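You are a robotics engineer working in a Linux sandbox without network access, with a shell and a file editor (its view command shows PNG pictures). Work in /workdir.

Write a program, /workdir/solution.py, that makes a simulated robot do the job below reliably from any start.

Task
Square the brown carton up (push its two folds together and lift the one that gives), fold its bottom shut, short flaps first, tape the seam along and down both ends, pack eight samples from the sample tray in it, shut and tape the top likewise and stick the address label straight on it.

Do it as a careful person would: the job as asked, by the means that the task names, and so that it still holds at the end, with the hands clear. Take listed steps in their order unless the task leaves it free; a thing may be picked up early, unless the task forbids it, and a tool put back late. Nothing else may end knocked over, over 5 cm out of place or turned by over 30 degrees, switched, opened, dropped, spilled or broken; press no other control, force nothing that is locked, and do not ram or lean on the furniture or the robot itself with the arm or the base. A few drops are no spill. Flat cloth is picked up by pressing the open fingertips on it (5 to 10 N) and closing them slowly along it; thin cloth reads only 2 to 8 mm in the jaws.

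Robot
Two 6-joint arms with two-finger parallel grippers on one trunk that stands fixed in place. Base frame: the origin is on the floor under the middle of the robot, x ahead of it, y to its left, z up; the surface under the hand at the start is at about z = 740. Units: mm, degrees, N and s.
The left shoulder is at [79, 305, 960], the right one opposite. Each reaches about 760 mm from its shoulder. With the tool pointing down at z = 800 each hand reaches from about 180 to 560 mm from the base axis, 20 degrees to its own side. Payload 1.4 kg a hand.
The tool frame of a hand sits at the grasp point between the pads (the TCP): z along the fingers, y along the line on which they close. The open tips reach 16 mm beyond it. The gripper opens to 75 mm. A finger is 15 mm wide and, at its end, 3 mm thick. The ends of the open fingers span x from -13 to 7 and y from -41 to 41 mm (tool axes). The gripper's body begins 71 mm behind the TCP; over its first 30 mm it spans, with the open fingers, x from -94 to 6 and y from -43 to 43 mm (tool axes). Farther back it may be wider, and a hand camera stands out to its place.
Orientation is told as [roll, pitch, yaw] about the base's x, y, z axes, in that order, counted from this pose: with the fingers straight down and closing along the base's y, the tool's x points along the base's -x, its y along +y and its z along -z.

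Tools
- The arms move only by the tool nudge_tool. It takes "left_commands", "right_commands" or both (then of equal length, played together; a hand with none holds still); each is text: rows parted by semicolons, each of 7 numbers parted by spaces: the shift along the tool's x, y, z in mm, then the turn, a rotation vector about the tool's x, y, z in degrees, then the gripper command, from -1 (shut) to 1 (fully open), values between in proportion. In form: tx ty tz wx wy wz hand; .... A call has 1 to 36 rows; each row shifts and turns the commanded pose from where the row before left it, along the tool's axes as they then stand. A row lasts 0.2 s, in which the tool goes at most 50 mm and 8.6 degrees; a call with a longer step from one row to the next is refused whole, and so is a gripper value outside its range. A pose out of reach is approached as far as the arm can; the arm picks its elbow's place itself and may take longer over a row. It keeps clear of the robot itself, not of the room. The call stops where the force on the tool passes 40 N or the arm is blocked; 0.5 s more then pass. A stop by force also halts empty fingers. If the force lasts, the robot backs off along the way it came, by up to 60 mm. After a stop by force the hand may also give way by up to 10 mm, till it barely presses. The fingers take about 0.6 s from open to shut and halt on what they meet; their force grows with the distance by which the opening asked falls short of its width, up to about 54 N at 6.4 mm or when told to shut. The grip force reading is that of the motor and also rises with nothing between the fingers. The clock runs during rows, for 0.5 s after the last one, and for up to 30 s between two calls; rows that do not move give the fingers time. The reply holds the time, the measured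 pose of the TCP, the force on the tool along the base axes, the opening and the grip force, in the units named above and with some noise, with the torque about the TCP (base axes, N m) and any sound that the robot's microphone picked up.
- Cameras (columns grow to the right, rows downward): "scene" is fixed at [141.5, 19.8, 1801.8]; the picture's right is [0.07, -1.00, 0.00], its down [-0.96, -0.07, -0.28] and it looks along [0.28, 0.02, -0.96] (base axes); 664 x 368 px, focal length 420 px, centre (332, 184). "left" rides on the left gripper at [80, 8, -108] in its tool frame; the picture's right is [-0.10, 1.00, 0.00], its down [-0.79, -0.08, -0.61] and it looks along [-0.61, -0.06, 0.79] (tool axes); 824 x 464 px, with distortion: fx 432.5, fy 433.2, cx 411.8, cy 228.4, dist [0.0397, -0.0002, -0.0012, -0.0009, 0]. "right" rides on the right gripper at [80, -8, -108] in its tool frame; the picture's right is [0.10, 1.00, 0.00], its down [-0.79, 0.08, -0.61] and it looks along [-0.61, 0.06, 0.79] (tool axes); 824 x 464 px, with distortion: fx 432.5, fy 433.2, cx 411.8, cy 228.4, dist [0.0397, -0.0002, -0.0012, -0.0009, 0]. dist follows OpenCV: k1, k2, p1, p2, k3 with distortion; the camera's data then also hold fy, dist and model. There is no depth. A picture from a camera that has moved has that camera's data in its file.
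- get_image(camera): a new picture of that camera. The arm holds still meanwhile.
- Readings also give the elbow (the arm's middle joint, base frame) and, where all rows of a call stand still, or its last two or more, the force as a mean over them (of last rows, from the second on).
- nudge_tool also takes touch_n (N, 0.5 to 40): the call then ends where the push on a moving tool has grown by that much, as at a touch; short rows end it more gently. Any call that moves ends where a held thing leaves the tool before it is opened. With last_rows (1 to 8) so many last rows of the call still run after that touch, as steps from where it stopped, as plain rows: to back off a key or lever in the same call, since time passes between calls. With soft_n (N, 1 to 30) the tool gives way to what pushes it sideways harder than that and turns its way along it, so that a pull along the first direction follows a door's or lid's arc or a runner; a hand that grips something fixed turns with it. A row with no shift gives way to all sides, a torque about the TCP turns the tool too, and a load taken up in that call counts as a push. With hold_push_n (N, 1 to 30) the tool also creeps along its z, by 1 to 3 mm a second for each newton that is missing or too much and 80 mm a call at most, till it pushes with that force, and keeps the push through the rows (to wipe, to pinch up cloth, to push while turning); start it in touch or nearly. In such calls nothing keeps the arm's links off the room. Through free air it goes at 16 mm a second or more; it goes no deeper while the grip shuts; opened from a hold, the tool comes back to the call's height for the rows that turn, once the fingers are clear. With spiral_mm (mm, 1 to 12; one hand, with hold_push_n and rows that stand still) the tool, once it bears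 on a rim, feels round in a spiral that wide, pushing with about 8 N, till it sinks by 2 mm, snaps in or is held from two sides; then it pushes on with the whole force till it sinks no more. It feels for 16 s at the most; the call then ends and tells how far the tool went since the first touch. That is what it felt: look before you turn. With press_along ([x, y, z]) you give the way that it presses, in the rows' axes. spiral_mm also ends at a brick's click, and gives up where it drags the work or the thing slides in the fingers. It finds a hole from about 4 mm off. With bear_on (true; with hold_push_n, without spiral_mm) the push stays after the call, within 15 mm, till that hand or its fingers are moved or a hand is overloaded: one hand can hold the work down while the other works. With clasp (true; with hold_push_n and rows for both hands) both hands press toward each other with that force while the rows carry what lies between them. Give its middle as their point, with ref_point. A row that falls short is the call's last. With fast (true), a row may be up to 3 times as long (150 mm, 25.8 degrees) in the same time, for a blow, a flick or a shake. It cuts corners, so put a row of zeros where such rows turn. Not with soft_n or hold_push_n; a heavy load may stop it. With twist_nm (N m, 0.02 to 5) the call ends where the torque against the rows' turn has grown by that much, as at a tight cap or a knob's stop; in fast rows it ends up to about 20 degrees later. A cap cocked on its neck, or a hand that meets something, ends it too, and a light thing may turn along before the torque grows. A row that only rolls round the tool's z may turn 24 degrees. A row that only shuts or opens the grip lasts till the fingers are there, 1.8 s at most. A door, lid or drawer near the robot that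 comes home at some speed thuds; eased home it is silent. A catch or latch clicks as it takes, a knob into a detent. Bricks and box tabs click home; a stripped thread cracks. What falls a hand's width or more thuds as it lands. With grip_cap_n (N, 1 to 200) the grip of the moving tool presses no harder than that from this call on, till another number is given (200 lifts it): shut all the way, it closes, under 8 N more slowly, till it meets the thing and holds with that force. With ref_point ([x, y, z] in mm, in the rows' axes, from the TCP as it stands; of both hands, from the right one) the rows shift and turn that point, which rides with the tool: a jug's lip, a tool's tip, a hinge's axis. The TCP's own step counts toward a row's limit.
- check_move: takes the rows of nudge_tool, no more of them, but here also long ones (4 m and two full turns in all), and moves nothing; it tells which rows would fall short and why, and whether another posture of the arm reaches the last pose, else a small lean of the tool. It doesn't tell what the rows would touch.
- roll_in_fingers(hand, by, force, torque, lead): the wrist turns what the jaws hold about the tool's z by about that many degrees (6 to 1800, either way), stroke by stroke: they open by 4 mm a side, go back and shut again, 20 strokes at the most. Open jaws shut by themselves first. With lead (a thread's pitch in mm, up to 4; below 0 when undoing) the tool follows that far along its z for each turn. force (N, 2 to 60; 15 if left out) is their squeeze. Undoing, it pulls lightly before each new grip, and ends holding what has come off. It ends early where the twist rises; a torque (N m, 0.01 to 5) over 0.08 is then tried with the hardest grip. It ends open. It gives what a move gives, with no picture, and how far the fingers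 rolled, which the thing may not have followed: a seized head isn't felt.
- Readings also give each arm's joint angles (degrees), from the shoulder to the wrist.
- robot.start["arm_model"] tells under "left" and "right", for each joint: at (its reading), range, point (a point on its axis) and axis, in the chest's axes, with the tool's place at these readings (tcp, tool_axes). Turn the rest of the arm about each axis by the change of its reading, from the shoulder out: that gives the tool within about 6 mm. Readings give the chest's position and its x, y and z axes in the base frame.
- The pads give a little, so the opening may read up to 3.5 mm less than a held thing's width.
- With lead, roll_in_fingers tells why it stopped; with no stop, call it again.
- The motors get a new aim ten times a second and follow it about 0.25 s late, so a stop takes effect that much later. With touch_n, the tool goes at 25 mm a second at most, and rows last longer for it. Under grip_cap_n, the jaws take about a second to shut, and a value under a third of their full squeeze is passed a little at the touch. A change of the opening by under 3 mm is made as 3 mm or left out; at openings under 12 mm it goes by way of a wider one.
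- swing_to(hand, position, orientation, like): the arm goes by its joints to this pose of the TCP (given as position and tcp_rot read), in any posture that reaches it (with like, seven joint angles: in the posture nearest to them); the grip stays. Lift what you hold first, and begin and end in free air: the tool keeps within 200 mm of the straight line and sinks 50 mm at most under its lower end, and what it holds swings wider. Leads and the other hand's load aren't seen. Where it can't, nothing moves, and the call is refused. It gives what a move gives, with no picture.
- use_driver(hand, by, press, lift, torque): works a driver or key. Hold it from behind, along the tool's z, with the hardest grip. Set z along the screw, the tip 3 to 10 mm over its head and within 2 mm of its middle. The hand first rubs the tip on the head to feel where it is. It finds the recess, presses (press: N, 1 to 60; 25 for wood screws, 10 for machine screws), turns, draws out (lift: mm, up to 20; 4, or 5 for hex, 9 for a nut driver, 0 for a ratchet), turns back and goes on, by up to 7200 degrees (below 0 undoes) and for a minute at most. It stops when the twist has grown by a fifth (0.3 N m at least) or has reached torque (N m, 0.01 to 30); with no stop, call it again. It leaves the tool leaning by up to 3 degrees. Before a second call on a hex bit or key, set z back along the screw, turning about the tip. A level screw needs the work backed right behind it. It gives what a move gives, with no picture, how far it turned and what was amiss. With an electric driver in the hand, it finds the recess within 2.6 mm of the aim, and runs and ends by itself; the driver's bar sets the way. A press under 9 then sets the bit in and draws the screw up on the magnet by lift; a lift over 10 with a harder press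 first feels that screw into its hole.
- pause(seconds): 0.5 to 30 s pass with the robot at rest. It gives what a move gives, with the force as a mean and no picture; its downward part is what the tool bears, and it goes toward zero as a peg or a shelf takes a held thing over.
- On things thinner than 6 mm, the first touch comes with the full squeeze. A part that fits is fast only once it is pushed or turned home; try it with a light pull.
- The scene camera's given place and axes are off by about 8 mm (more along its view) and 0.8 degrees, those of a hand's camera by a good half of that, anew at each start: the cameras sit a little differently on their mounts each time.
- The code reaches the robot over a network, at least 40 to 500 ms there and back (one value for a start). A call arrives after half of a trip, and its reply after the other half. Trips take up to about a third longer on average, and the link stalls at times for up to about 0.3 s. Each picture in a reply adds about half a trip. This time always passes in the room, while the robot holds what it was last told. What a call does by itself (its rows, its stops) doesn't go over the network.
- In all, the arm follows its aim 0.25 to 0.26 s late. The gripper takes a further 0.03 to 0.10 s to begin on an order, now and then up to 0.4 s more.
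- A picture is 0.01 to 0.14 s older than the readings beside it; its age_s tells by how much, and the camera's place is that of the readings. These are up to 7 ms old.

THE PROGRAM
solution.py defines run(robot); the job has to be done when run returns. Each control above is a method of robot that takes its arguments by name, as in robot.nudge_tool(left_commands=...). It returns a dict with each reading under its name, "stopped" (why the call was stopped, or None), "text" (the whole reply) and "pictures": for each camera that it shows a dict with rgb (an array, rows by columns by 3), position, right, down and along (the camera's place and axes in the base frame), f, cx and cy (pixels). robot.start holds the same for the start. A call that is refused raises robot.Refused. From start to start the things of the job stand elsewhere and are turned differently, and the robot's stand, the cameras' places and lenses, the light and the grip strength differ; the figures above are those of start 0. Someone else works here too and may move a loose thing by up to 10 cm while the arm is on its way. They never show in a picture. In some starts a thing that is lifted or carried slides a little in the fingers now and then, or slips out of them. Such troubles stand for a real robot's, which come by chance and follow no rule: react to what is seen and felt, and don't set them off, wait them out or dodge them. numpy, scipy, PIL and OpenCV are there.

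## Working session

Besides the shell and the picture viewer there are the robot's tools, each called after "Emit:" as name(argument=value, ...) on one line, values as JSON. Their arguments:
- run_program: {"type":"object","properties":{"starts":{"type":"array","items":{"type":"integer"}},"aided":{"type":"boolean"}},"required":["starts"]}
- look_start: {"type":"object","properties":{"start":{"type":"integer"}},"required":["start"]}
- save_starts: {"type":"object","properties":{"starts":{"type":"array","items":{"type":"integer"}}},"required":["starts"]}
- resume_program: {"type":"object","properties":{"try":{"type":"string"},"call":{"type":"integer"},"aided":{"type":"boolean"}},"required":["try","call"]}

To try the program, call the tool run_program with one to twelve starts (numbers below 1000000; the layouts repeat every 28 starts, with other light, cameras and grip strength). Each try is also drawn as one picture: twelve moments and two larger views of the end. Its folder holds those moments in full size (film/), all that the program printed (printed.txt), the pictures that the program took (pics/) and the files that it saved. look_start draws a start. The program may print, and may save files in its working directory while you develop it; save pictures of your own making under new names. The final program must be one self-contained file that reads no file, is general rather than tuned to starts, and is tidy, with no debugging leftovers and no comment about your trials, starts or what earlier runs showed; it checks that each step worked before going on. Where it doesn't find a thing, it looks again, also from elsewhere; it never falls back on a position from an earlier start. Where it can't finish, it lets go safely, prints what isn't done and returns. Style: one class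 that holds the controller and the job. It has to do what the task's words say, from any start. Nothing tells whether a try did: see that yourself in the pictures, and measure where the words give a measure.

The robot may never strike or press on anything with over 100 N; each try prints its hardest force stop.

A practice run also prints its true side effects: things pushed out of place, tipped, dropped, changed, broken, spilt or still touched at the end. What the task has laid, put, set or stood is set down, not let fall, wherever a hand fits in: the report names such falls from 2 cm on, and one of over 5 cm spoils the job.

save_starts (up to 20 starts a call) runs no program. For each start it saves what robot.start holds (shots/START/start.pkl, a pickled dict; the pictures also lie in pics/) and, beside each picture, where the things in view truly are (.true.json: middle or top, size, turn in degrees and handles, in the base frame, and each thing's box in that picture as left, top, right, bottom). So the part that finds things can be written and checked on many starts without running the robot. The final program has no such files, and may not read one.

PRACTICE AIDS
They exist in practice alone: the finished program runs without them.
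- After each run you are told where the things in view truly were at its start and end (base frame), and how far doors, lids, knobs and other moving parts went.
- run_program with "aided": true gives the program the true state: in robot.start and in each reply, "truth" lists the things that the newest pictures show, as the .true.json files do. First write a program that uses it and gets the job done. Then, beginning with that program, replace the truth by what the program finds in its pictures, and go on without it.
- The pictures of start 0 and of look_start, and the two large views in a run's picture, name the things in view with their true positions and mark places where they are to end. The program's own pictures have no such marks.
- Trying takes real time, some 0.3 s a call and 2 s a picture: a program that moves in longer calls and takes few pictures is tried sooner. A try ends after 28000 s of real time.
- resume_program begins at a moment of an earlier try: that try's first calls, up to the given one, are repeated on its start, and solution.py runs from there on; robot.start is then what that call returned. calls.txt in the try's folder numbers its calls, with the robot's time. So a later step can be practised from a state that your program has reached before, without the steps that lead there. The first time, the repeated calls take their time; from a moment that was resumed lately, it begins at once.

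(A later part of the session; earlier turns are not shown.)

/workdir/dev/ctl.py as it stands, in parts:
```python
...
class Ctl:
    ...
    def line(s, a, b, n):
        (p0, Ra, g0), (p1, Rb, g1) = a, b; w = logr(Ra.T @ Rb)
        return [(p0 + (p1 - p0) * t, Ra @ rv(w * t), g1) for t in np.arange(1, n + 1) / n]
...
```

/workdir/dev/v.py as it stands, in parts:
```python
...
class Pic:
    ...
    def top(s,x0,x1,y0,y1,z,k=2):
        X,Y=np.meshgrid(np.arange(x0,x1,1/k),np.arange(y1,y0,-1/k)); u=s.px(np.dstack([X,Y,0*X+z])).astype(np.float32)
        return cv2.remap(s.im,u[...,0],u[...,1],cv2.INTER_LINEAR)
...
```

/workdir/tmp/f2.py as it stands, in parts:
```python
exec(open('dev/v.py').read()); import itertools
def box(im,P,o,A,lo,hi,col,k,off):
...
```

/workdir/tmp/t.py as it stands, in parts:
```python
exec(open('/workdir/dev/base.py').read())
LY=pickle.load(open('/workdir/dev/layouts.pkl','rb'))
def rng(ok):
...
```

View /workdir/tmp/a.png

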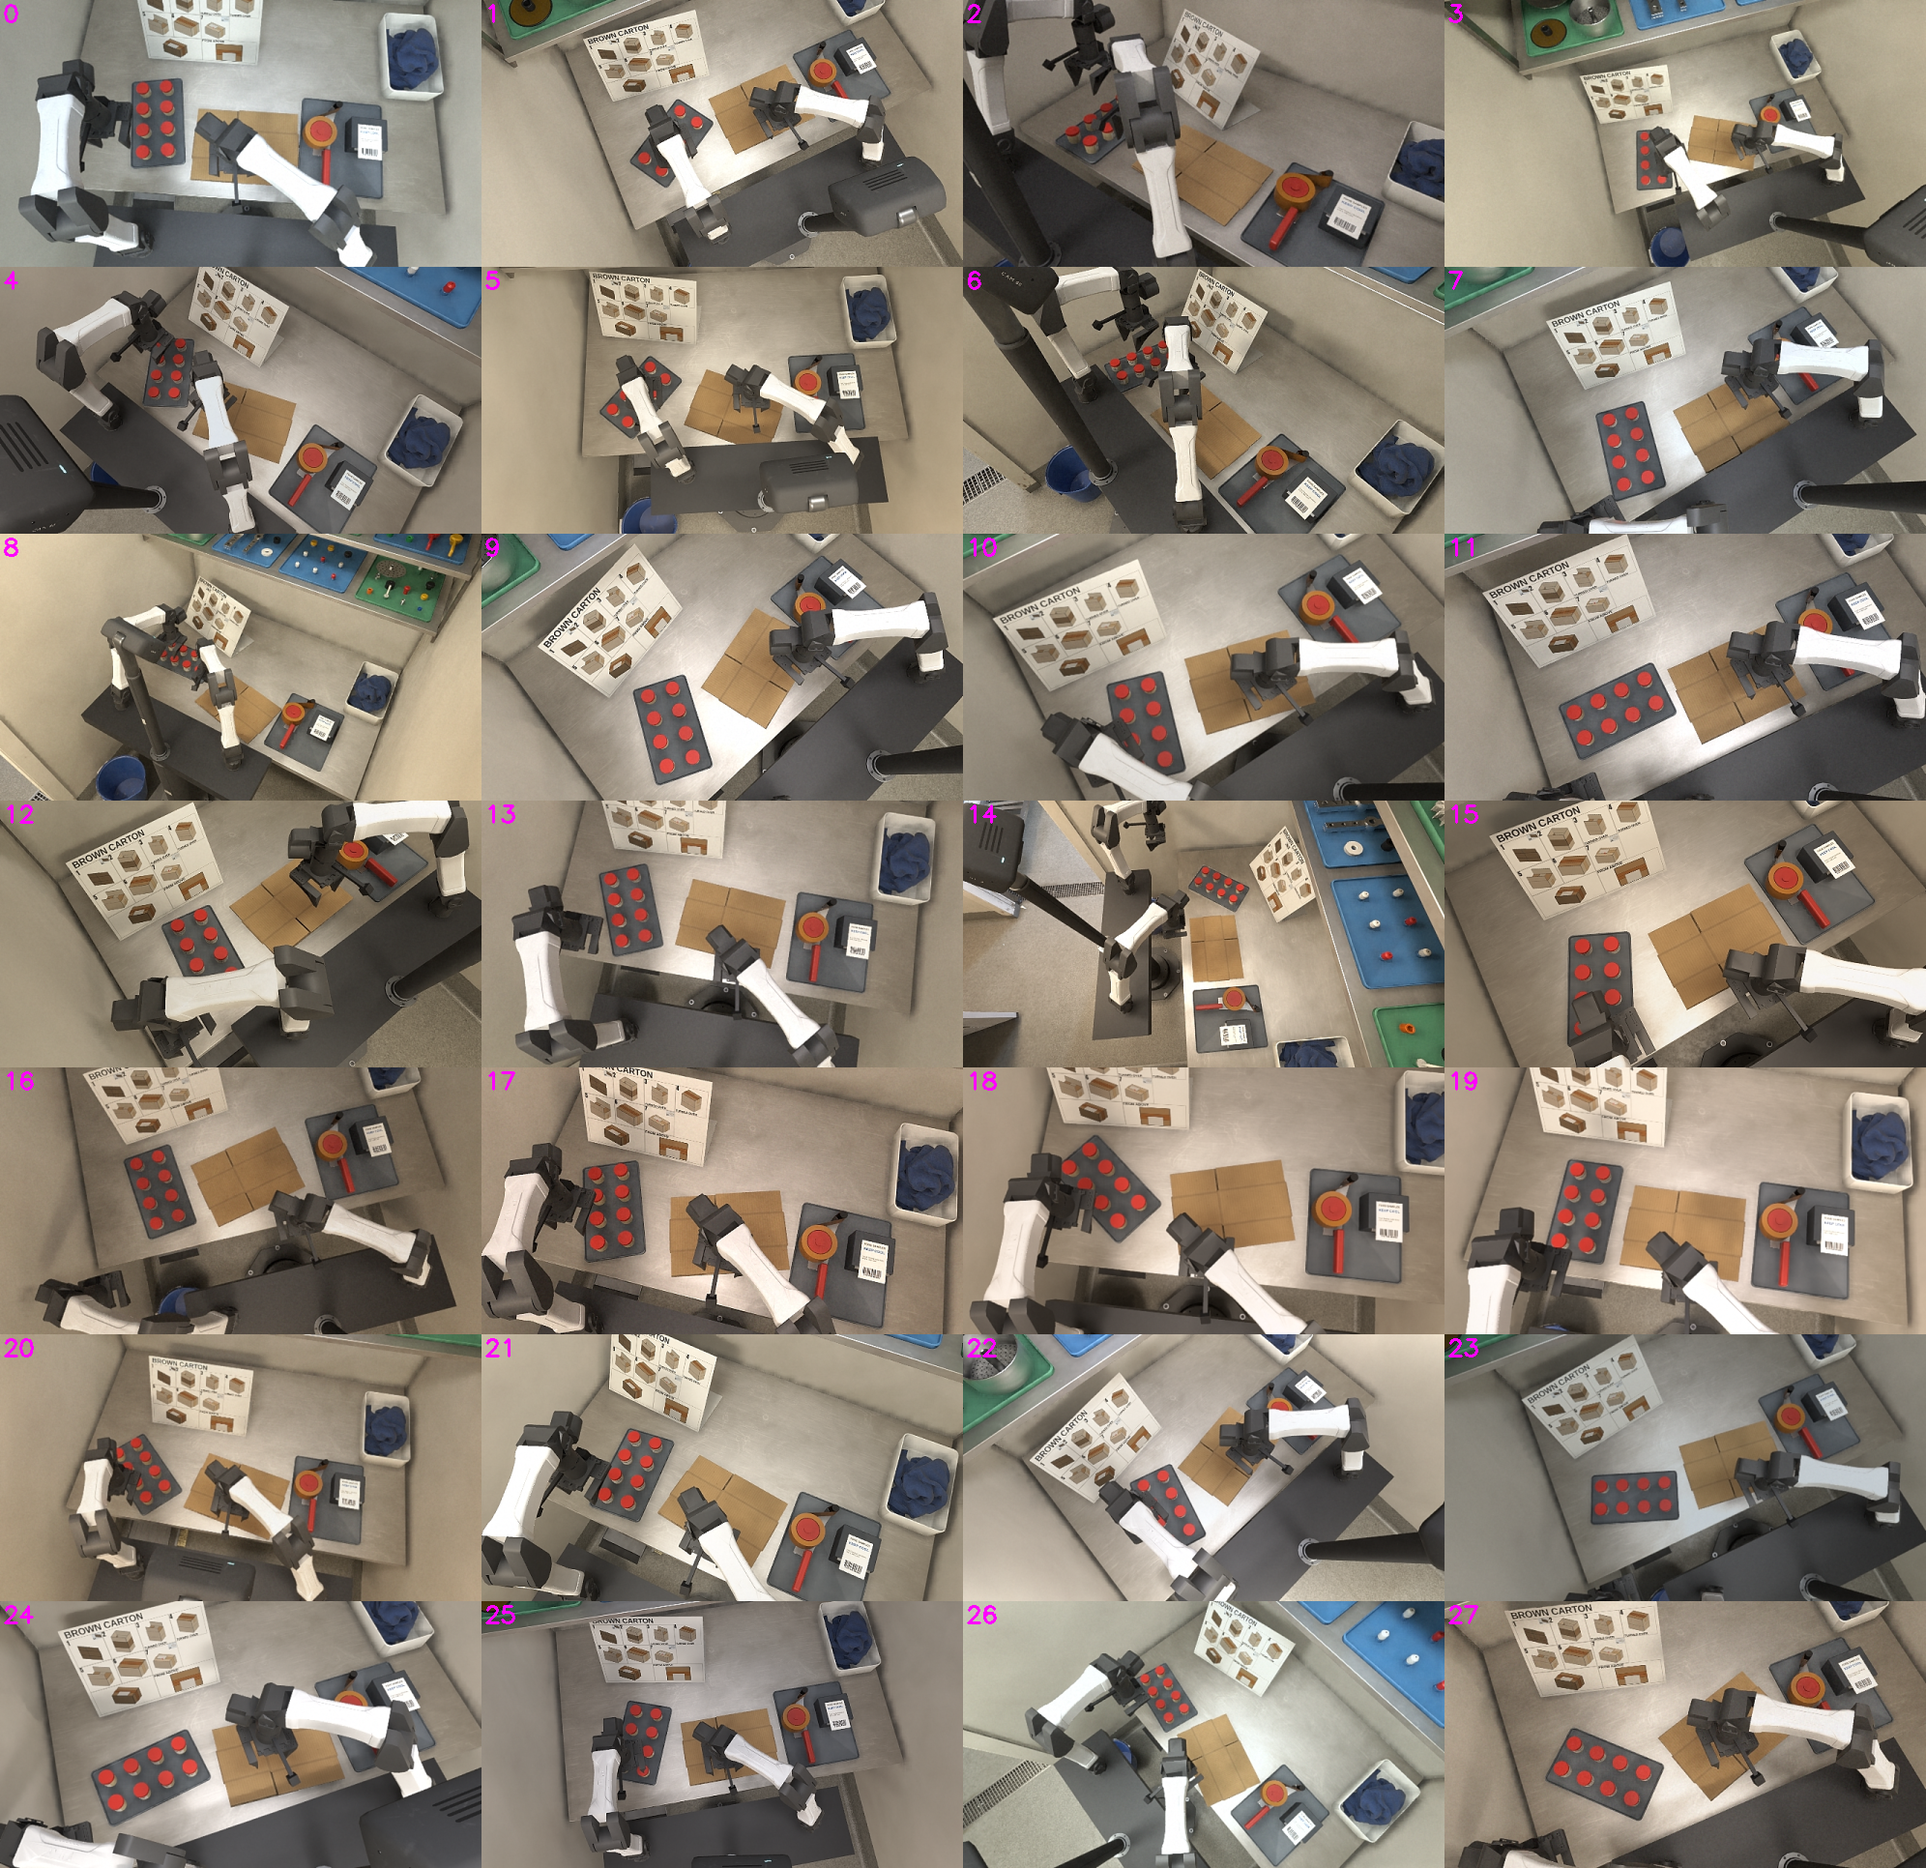

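```bash
mkdir -p /workdir/src; cd /workdir; cat > src/a_math.py <<'EOF'
"""Squares, tapes, packs and labels a carton with two arms. Units: mm, degrees, N and s."""
from itertools import combinations, product
from types import SimpleNamespace as Record

import cv2
import numpy as np
from scipy.optimize import least_squares

HANDS = ('left', 'right')
SIDE = {'left': 1, 'right': -1}
X, Y, Z = np.eye(3)
NONE = np.zeros(3)

# The arms: joint ranges, link lengths and weights (N), stiffness of the motors (N m/rad),
# and the give (degrees per N m) and play (degrees) of the gears, which the readings leave out.
LOW = np.array([-148, -88, 15, -87, 3, -117.0])
HIGH = np.array([173, 118, 162, 87, 177, 117.0])
UPPER, FORE, CRANK = 264.0, np.hypot(245, 60), np.degrees(np.arctan2(60, 245))
WEIGHTS = np.array([0, 11.8, 8.8, 4.4, 3.4, 6.9])
STIFFNESS = np.array([300, 300, 300, 14, 12.5, 12])
GIVE = np.array([0, 0.045, 0.045, 0.42, 0.5, 0])
PLAY = np.array([0, 0, 0, 0.15, 0.16, 0])
DOWN = np.diag([-1.0, 1.0, -1.0])
WRIST = np.array([-44, 0, -166.3])
TIP = np.array([0, 0, 16.0])


def vec(*parts):
    return np.array(parts, float)


def norm(v):
    return np.linalg.norm(v, axis=-1)


def unit(v):
    return v / (norm(v)[..., None] + 1e-12)


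def sin(a):
    return np.sin(np.radians(a))


def cos(a):
    return np.cos(np.radians(a))


def bearing(v):
    return np.degrees(np.arctan2(v[1], v[0]))


def wrap(a, period=360):
    return (a + period / 2) % period - period / 2


def rx(a):
    return np.array([[1, 0, 0], [0, cos(a), -sin(a)], [0, sin(a), cos(a)]])


def ry(a):
    return np.array([[cos(a), 0, sin(a)], [0, 1, 0], [-sin(a), 0, cos(a)]])


def rz(a):
    return np.array([[cos(a), -sin(a), 0], [sin(a), cos(a), 0], [0, 0, 1]])


def rotation(turn):
    return cv2.Rodrigues(np.radians(np.asarray(turn, float)))[0]


def turn_of(R):
    return np.degrees(cv2.Rodrigues(R)[0].ravel())


def chain(hand, q):
    """The TCP, the tool's axes, and a point on and the direction of each joint's axis."""
    side = SIDE[hand]
    swing = rz(-side * q[0])
    shoulder = vec(60, 300 * side, 960) + 20 * swing[:, 0]
    elbow = shoulder + swing @ ry(q[1]) @ vec(0, 0, UPPER)
    cuff = elbow + swing @ ry(q[1] + q[2] - 90) @ vec(245, 0, 60)
    bent = swing @ ry(q[1] + q[2] + q[3] - 180)
    wrist = cuff - 74 * bent[:, 2]
    R = bent @ rx(side * (q[4] - 90)) @ rz(side * q[5]) @ DOWN
    points = np.array([vec(60, 300 * side, 960), shoulder, elbow, cuff, wrist, wrist])
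    axes = np.array([-side * Z, *[swing[:, 1]] * 3, side * bent[:, 0], -side * R[:, 2]])
    return wrist - R @ WRIST, R, points, axes


def solve(hand, p, R):
    """The joint angles for a pose of the TCP, whatever their ranges."""
    side = SIDE[hand]
    wrist = p + R @ WRIST - vec(60, 300 * side, 960)
    M = rz(-bearing(wrist)) @ R @ DOWN
    pitch = bearing((M[2, 2], M[0, 2]))
    out, up = norm(wrist[:2]) - 20 + 74 * sin(pitch), wrist[2] + 74 * cos(pitch)
    bend = np.degrees(np.arccos(np.clip((out ** 2 + up ** 2 - UPPER ** 2 - FORE ** 2) / (2 * UPPER * FORE), -1, 1)))
    lean = bearing((up, out)) - bearing((UPPER + FORE * cos(bend), FORE * sin(bend)))
    return vec(-side * bearing(wrist), lean, bend + CRANK, pitch + 180 - lean - bend - CRANK,
               90 - side * np.degrees(np.arcsin(np.clip(M[1, 2], -1, 1))), side * bearing((M[1, 1], M[1, 0])))


def sag(hand, q):
    """How far the arm's weight turns each joint beyond its reading."""
    _, R, points, axes = chain(hand, q)
    middles = np.vstack([(points[:3] + points[1:4]) / 2, points[4] + 40 * SIDE[hand] * axes[4], points[4],
                         points[4] + 70 * R[:, 2]])
    torque = np.array([axes[j] @ np.cross(WEIGHTS[j:] @ (middles[j:] - points[j]), -Z) for j in range(6)]) / 1000
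    return GIVE * torque + PLAY * np.tanh(torque / 0.05)
EOF
cat > tmp/c1.py <<'EOF'
exec(open('src/a_math.py').read()); import pickle,glob,json,time,sys
np.set_printoptions(precision=2,suppress=True,linewidth=170)
SIG=vec(1.2,.8,.8,2.5,2.5,2.5, 5,5,5, .6,.6, 4,4,10, .4,.4,.4, .3)
def load(st):
    s0=pickle.load(open(f'shots/{st}/start.pkl','rb')); V=[]; M={}
    for h in HANDS:
        c=s0['pictures'][h]; r=s0[h+'_tcp_rot']; R=rz(r[2])@ry(r[1])@rx(r[0])@DOWN
        M[h]=R.T@(np.array(c['position'])-s0[h+'_position']), R.T@np.column_stack([c[k] for k in('right','down','along')])
        for fn in sorted(glob.glob(f'runs/011_start{st}/pics/*_{h}.png')):
            j=json.load(open(fn[:-4]+'.json')); A=np.column_stack([j[k] for k in('right','down','along')]); R=A@M[h][1].T
            q=solve(h,np.array(j['position'])-R@M[h][0],R)
            V.append(Record(hand=h,q=q+sag(h,q),im=cv2.imread(fn),K=np.array([[j['f'],0,j['cx']-.5],[0,j['fy'],j['cy']-.5],[0,0,1]]),d=np.array(j['dist'])))
    return V,M
def true(h,q,e):
    p,R,pts,_=chain(h,q+e[:6]); T=rotation([*e[9:11],0]); return pts[0]+e[6:9]+T@(p-pts[0]),T@R
for st in (2,25):
    V,M=load(st); t=time.time(); sift=cv2.SIFT_create(500,contrastThreshold=0.02)
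    for v in V:
        k,d=sift.detectAndCompute(cv2.cvtColor(v.im,cv2.COLOR_BGR2GRAY),None); v.desc=np.sqrt(d/d.sum(1,keepdims=True))
        v.xy=cv2.undistortPoints(np.array([a.pt for a in k])[:,None]-.25,v.K,v.d)[:,0]
    P=[]
    for a,b in combinations(range(len(V)),2):
        S=V[a].desc@V[b].desc.T; j=S.argmax(1); top=np.partition(S,-2,axis=1); i=np.nonzero((S.argmax(0)[j]==np.arange(len(j)))&(1-top[:,-1]<0.6*(1-top[:,-2])))[0]
        P+=[(a,b,*V[a].xy[m],*V[b].xy[j[m]]) for m in i]
    P=np.array(P); print(st,len(V),len(P),'t %.1f'%(time.time()-t))
    def miss(x,P):
        E=dict(zip(HANDS,x.reshape(2,-1)*SIG)); C=[];A=[]
        for v in V:
            e=E[v.hand]; p,R=true(v.hand,v.q,e); m,B=M[v.hand]; C.append(p+R@(m+B@e[11:14])); A.append(R@B@rotation(e[14:17])*[1,1,1+e[17]/100])
        C,A=np.array(C),np.array(A); a,b=P[:,:2].T.astype(int)
        d1,d2=(unit(np.einsum('nij,nj->ni',A[k],np.c_[u,np.ones(len(u))])) for k,u in ((a,P[:,2:4]),(b,P[:,4:6])))
        n1,n2=np.cross(C[a]-C[b],d1),np.cross(C[a]-C[b],d2)
        return 430*(n1*d2).sum(1)/np.hypot(norm(n1),norm(n2))
    x=np.zeros(36)
    for sc in (30,15,8,4,2,1,.6,.6,.6):
        r=miss(x,P); k=abs(r)<4*sc; Q=P[k]; r=r[k]; w=1/(1+(r/sc)**2)**2/sc**2*0.2
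        J=np.array([miss(x+.01*e,Q)-r for e in np.eye(36)])*100
        H=(J*w)@J.T+np.eye(36); x-=np.linalg.solve(H,(J*w)@r+x)
    print('  inl',len(Q),'med %.2f'%np.median(abs(r)),'t %.1f'%(time.time()-t)); print(x.reshape(2,-1)*SIG); print(np.sqrt(np.diag(np.linalg.inv(H))).reshape(2,-1)*SIG)
    D=pickle.load(open(f'runs/054_start{st}/jar.pkl','rb'))[:110]; e=x[:18]*SIG
    T=[true('left',q+sag('left',q),e) for q in (solve('left',vec(*d[0]),rz(d[1][2])@ry(d[1][1])@rx(d[1][0])@DOWN) for d in D)]; G=np.array([d[3]['centre'] for d in D]); o=vec(400,200,950)
    r=least_squares(lambda y:np.ravel([rotation(y[6:9])@(p+R@y[:3]-o)+o+y[3:6] for p,R in T]-G),np.zeros(9)); print('  jar check',r.x,'rms',r.fun.reshape(-1,3).std(0))
EOF
python3 tmp/c1.py
```

```text
2 62 41970 t 3.8
  inl 13716 med 0.51 t 6.2
[[ 1.42 -0.17  0.62 -2.79  2.6   3.32 -1.77  1.9  -2.31  0.28 -0.46  0.31  4.45 -9.14 -0.05  0.   -0.11  0.32]
 [ 0.36 -0.64  0.5  -1.53  1.45 -1.16  1.78 -1.93  2.37  0.08  0.46  0.33 -2.06  4.98 -0.37  0.11  0.04  0.1 ]]
[[0.53 0.06 0.09 0.09 0.01 0.39 4.49 3.56 4.02 0.36 0.43 0.88 0.33 0.45 0.03 0.24 0.31 0.1 ]
 [0.53 0.06 0.09 0.08 0.02 0.39 4.49 3.56 4.02 0.36 0.43 0.84 0.28 0.41 0.03 0.24 0.3  0.09]]
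  jar check [-0.4   0.37 13.63 -4.49  1.58  5.67 -0.36 -0.31  0.67] rms [1.03 1.09 0.71]
25 62 49179 t 3.3
  inl 22849 med 0.46 t 6.1
[[ 0.01 -0.08 -0.76  1.59 -1.13  1.64 -1.47  4.16 -1.83  0.19  0.21 -2.37 -0.78  6.64 -0.02 -0.09 -0.05  0.14]
 [-0.9   0.35  0.23  1.15 -3.43 -1.12  1.49 -4.24  1.92  0.1  -0.2  -1.93 -3.04  4.99 -0.01 -0.45 -0.34 -0.04]]
[[0.52 0.05 0.06 0.06 0.01 0.39 4.5  3.55 4.02 0.36 0.43 0.84 0.3  0.38 0.03 0.24 0.31 0.09]
 [0.52 0.04 0.06 0.06 0.01 0.39 4.5  3.55 4.02 0.36 0.43 0.84 0.21 0.42 0.02 0.24 0.31 0.09]]
  jar check [ 4.27  0.26 10.32  6.32  0.05  2.16 -0.21 -0.65  0.3 ] rms [0.53 0.98 0.54]
```

```bash
cd /workdir
cat > tmp/f5.py <<'EOF'
exec(open('dev/v.py').read())
L=pickle.load(open('dev/layouts.pkl','rb')); print(type(L), list(L[0])[:20] if isinstance(L[0],dict) else L[0])
out=[]
for st,(lx,ly) in ((25,(435,-514)),(0,(426,-384))):
    P=Pic.__new__(Pic); fn=f'shots/{st}/pics/000_scene.png'; P.im=cv2.imread(fn); j=json.load(open(fn[:-4]+'.json'))
    P.pos=np.array(j['position']); P.A=np.column_stack([j[k] for k in('right','down','along')]); P.K=np.array([[j['f'],0,j['cx']-.5],[0,j.get('fy',j['f']),j['cy']-.5],[0,0,1]]); P.d=np.array(j.get('dist',[0.]*5))
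    im=np.ascontiguousarray(np.rot90(P.top(lx-300,lx+600,ly-500,ly+1200,740,.5)))
    for y in range(-400,1200,100): cv2.putText(im,str(y),(int((1200-y)/2)-12,445),0,.35,(255,0,255)); cv2.line(im,(int((1200-y)/2),0),(int((1200-y)/2),430),(255,0,255),1) if y%200==0 else 0
    for x in range(-200,600,200): cv2.putText(im,str(x),(2,int((600-x)/2)),0,.35,(255,0,255)); cv2.line(im,(30,int((600-x)/2)),(850,int((600-x)/2)),(255,0,255),1)
    out.append(im)
cv2.imwrite('tmp/a.png',np.hstack(out))
EOF
python3 tmp/f5.py
```

```text
<class 'dict'> ['brown carton', 'samples', 'brown carton inside', 'address label', 'brown carton front bottom flap', 'brown carton left bottom flap', 'brown carton back bottom flap', 'brown carton left wall', 'brown carton back wall']
```

View /workdir/tmp/a.png

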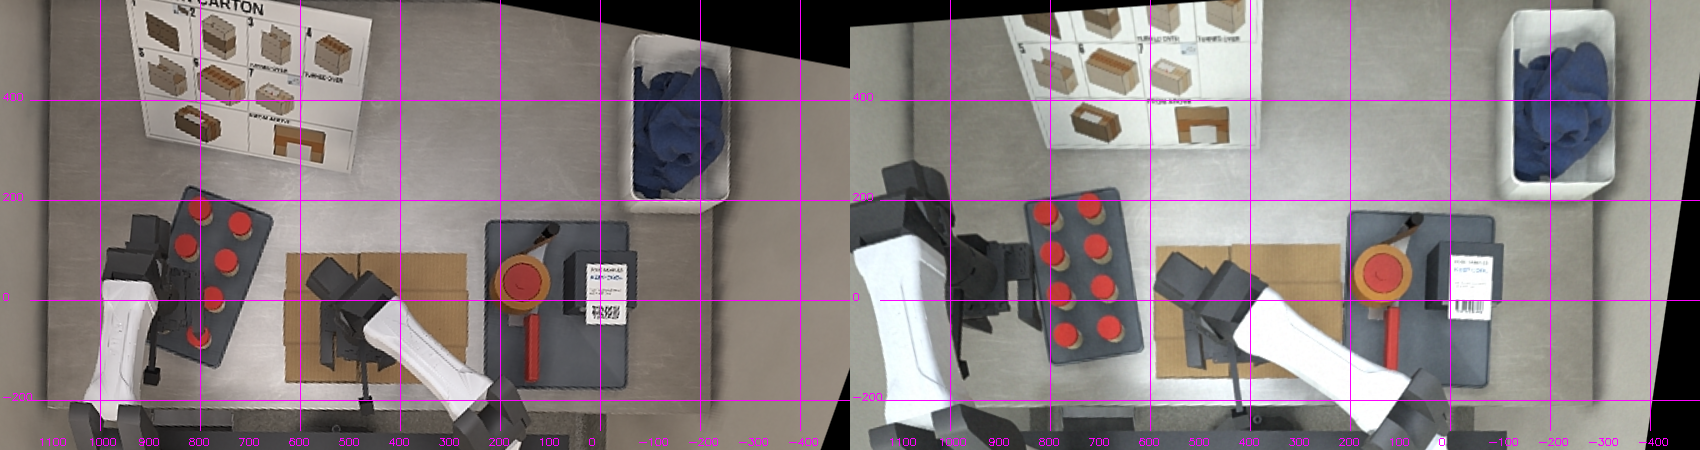

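```bash
cd /workdir
cat > tmp/c2.py <<'EOF'
exec(open('tmp/c1.py').read().split('for st in')[0]); rng=np.random.default_rng(0)
U=lambda n,lo,hi:rng.uniform(lo,hi,(n,3))
t=rng.uniform(0,1,40); PT=np.vstack([np.c_[740+150*t,rng.uniform(-60,360,40),745+250*t],U(16,(330,230,760),(580,420,790)),U(10,(400,-500,820),(510,-425,820)),U(8,(330,-380,760),(600,-260,800)),U(8,(330,-200,750),(560,150,750)),U(8,(650,-650,850),(950,-520,900))])
def hull(h,q):
    p,R,pts,ax=chain(h,q); return np.array([p+R@vec(*a) for a in ((0,41,16),(0,-41,16),(-94,60,-60),(-94,-60,-60),(105,0,-120))]+[pts[4]+95*SIDE[h]*ax[4]-30*Z,pts[4]-30*Z,pts[3]+SIDE[h]*45*Y,pts[3]-45*X])
def ok(q): H=hull('left',q); return (H>(150,25,880)).all() and (H<(610,485,1300)).all()
def cam(q,e,h='left'):
    p,R=true(h,q,e); B=np.array([[-.1,1,0],[-.79,-.08,-.61],[-.61,-.06,.79]]).T
    if h=='right': B=np.array([[.1,1,0],[-.79,.08,-.61],[-.61,.06,.79]]).T
    d=(PT-p-R@(vec(80,8*SIDE[h],-108)+B@e[11:14]))@(R@B@rotation(e[14:17])); return 430*(1+e[17]/100)*d[:,:2]/d[:,2:],d,R@B
def info(q):
    Hcc=np.zeros((36,36)); Hcp=np.zeros((len(PT),36,3)); Hpp=np.zeros((len(PT),3,3))
    for i,h in enumerate(HANDS):
        u,d,A=cam(q,np.zeros(18),h); vis=(d[:,2]>80)&(abs(u[:,0])<390)&(u[:,1]>-215)&((u[:,1]<-40)|((abs(u[:,0])<110)&(u[:,1]<150))|((abs(u[:,0])>240)&(u[:,1]<60)))
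        Jc=np.zeros((len(PT),2,36)); Jc[...,18*i:18*i+18]=np.stack([(cam(q,.01*e*SIG,h)[0]-u)*100 for e in np.eye(18)],-1)
        Jp=(430*A.T[:2][None]-u[:,:,None]*A.T[2])/d[:,2,None,None]; w=vis/(1.0+0.3*vis.sum())
        Hcc+=np.einsum('n,nai,naj->ij',w,Jc,Jc); Hcp+=np.einsum('n,nai,naj->nij',w,Jc,Jp); Hpp+=np.einsum('n,nai,naj->nij',w,Jp,Jp)
    return [Hcc,Hcp,Hpp]
C=[]
while len(C)<700:
    q=np.round(rng.uniform((-25,-15,45,-70,20,-110),(55,70,150,80,160,110))/5)*5
    if ok(q): C.append(q)
IN=[info(q) for q in C]
W=[]
while len(W)<120:
    h=HANDS[len(W)%2]; q=rng.uniform((-25,0,25,-70,25,-110),(65,90,158,85,135,110)); p,R,_,_=chain(h,q)
    if 320<p[0]<560 and -120<p[1]*SIDE[h]<(150 if rng.random()<.7 else 450) and 750<p[2]<980 and R[2,2]<-.2: W.append((h,q))
def tips(x): E=dict(zip(HANDS,x.reshape(2,-1)*SIG)); return np.array([(lambda p,R:p+R@TIP)(*true(h,q,E[h])) for h,q in W])
T0=tips(np.zeros(36)); JT=np.array([(tips(.01*e)-T0).ravel()*100 for e in np.eye(36)]).T
G=np.array([np.tile(a,len(W)) for a in np.eye(3)]+[np.cross(a,T0).ravel() for a in np.eye(3)]).T; JT=JT-G@np.linalg.lstsq(G,JT,rcond=None)[0]; QT=JT.T@JT/len(W)
def score(H): S=H[0]+np.eye(36)-np.tensordot(H[1]@np.linalg.inv(H[2]+1e-7*np.eye(3)),H[1],((0,2),(0,2))); return np.sqrt(np.trace(np.linalg.solve(S,QT)))
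add=lambda S:[sum(IN[i][k] for i in S) for k in range(3)]
S=list(range(16)); print('random',score(add(S)))
for it in range(32):
    S.pop(0); H=add(S); S.append(min((i for i in range(len(C)) if i not in S),key=lambda i:score([a+b for a,b in zip(H,IN[i])])))
print('opt',score(add(S))); Q=[C[i] for i in S]; home=vec(0,5,95,70,90,0); print(ok(home),chain('left',home)[0])
cost=lambda a,b:abs(a-b).max()+(0 if all(ok(a+(b-a)*t) for t in (.2,.35,.5,.65,.8)) else 1000)
N=[home]+Q; D=np.array([[cost(a,b) for b in N] for a in N]); tour=list(range(17))+[0]; L=lambda t:D[t[:-1],t[1:]].sum()
for it in range(60000):
    i,j=sorted(rng.integers(1,17,2)); t=tour[:i]+tour[i:j+1][::-1]+tour[j+1:]
    if L(t)<L(tour)+60*(1-it/50000)*rng.exponential(): tour=t
print(L(tour)); print([tuple(int(x) for x in N[i]) for i in tour[1:-1]])
EOF
time python3 tmp/c2.py
```

```text
random 1.4641924692764852
opt 0.6169794270206806
True [353.1  300.   995.25]
1105.0
[(5, 25, 60, 70, 120, -100), (25, 40, 70, 65, 95, -95), (30, -5, 145, 40, 145, -90), (45, 0, 140, -5, 130, -95), (15, 0, 135, -55, 30, -85), (15, 25, 130, -45, 140, 85), (-25, 10, 105, 10, 35, -35), (10, 30, 85, 30, 35, -65), (30, 0, 120, 50, 40, -5), (-25, 0, 140, 10, 35, 45), (10, 35, 100, 10, 25, 105), (10, 45, 80, 55, 20, 95), (-25, 0, 110, 80, 40, 110), (40, 5, 105, 75, 95, 70), (25, 30, 80, 65, 125, 75), (25, 30, 70, 40, 105, 40)]
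real	0m8.208s
user	0m8.218s
sys	0m0.146s
```

```bash
cd /workdir; python3 - <<'EOF'
exec(open('src/a_math.py').read()); import pickle
np.set_printoptions(precision=0,suppress=True,linewidth=170)
A={h:[] for h in HANDS}; F=[]
for i in range(28):
    s=pickle.load(open(f'shots/{i}/start.pkl','rb'))
    for h in HANDS:
        r=s[h+'_tcp_rot']; R=rz(r[2])@ry(r[1])@rx(r[0])@DOWN; c=s['pictures'][h]
        A[h].append([*s[h+'_position'],*solve(h,vec(*s[h+'_position']),R)]); a=R.T@c['along']; F.append([c['f'],*c['rgb'].shape[:2],100*c.get('dist',[0])[0],*R.T@(np.array(c['position'])-s[h+'_position']),np.degrees(np.arctan2(-a[0],a[2])),np.degrees(np.arcsin(a[1]))*SIDE[h]])
        if c.get('model')!='radial': print(i,h,c.get('model'))
for h in HANDS: print(h,np.min(A[h],0),np.max(A[h],0))
print(np.min(F,0),np.max(F,0)); print([k for k in s]); print({pickle.load(open(f'shots/{i}/start.pkl','rb'))['pictures']['scene'].get('model') for i in range(28)})
EOF
```

```text
left [158. 243. 961. -62.  -6.  82.  71.  90. -62.] [ 370.  629. 1025.   10.   22.  111.   85.   91.    9.]
right [269. -47. 962.  45.  19.  57.  74.  90.  45.] [274.  54. 995.  55.  38.  87.  84.  90.  54.]
[ 432.  464.  824.    4.   77.   -8. -109.   37.   -4.] [ 432.  464.  824.    4.   81.    9. -104.   38.   -3.]
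['stopped', 'text', 'time', 'left_position', 'left_tcp_rot', 'left_force', 'left_torque', 'left_grip_width', 'left_grip_force', 'left_joint angles', 'left_elbow', 'right_position', 'right_tcp_rot', 'right_force', 'right_torque', 'right_grip_width', 'right_grip_force', 'right_joint angles', 'right_elbow', 'chest position', 'chest axes', 'pictures', 'arm_model']
{None}
```

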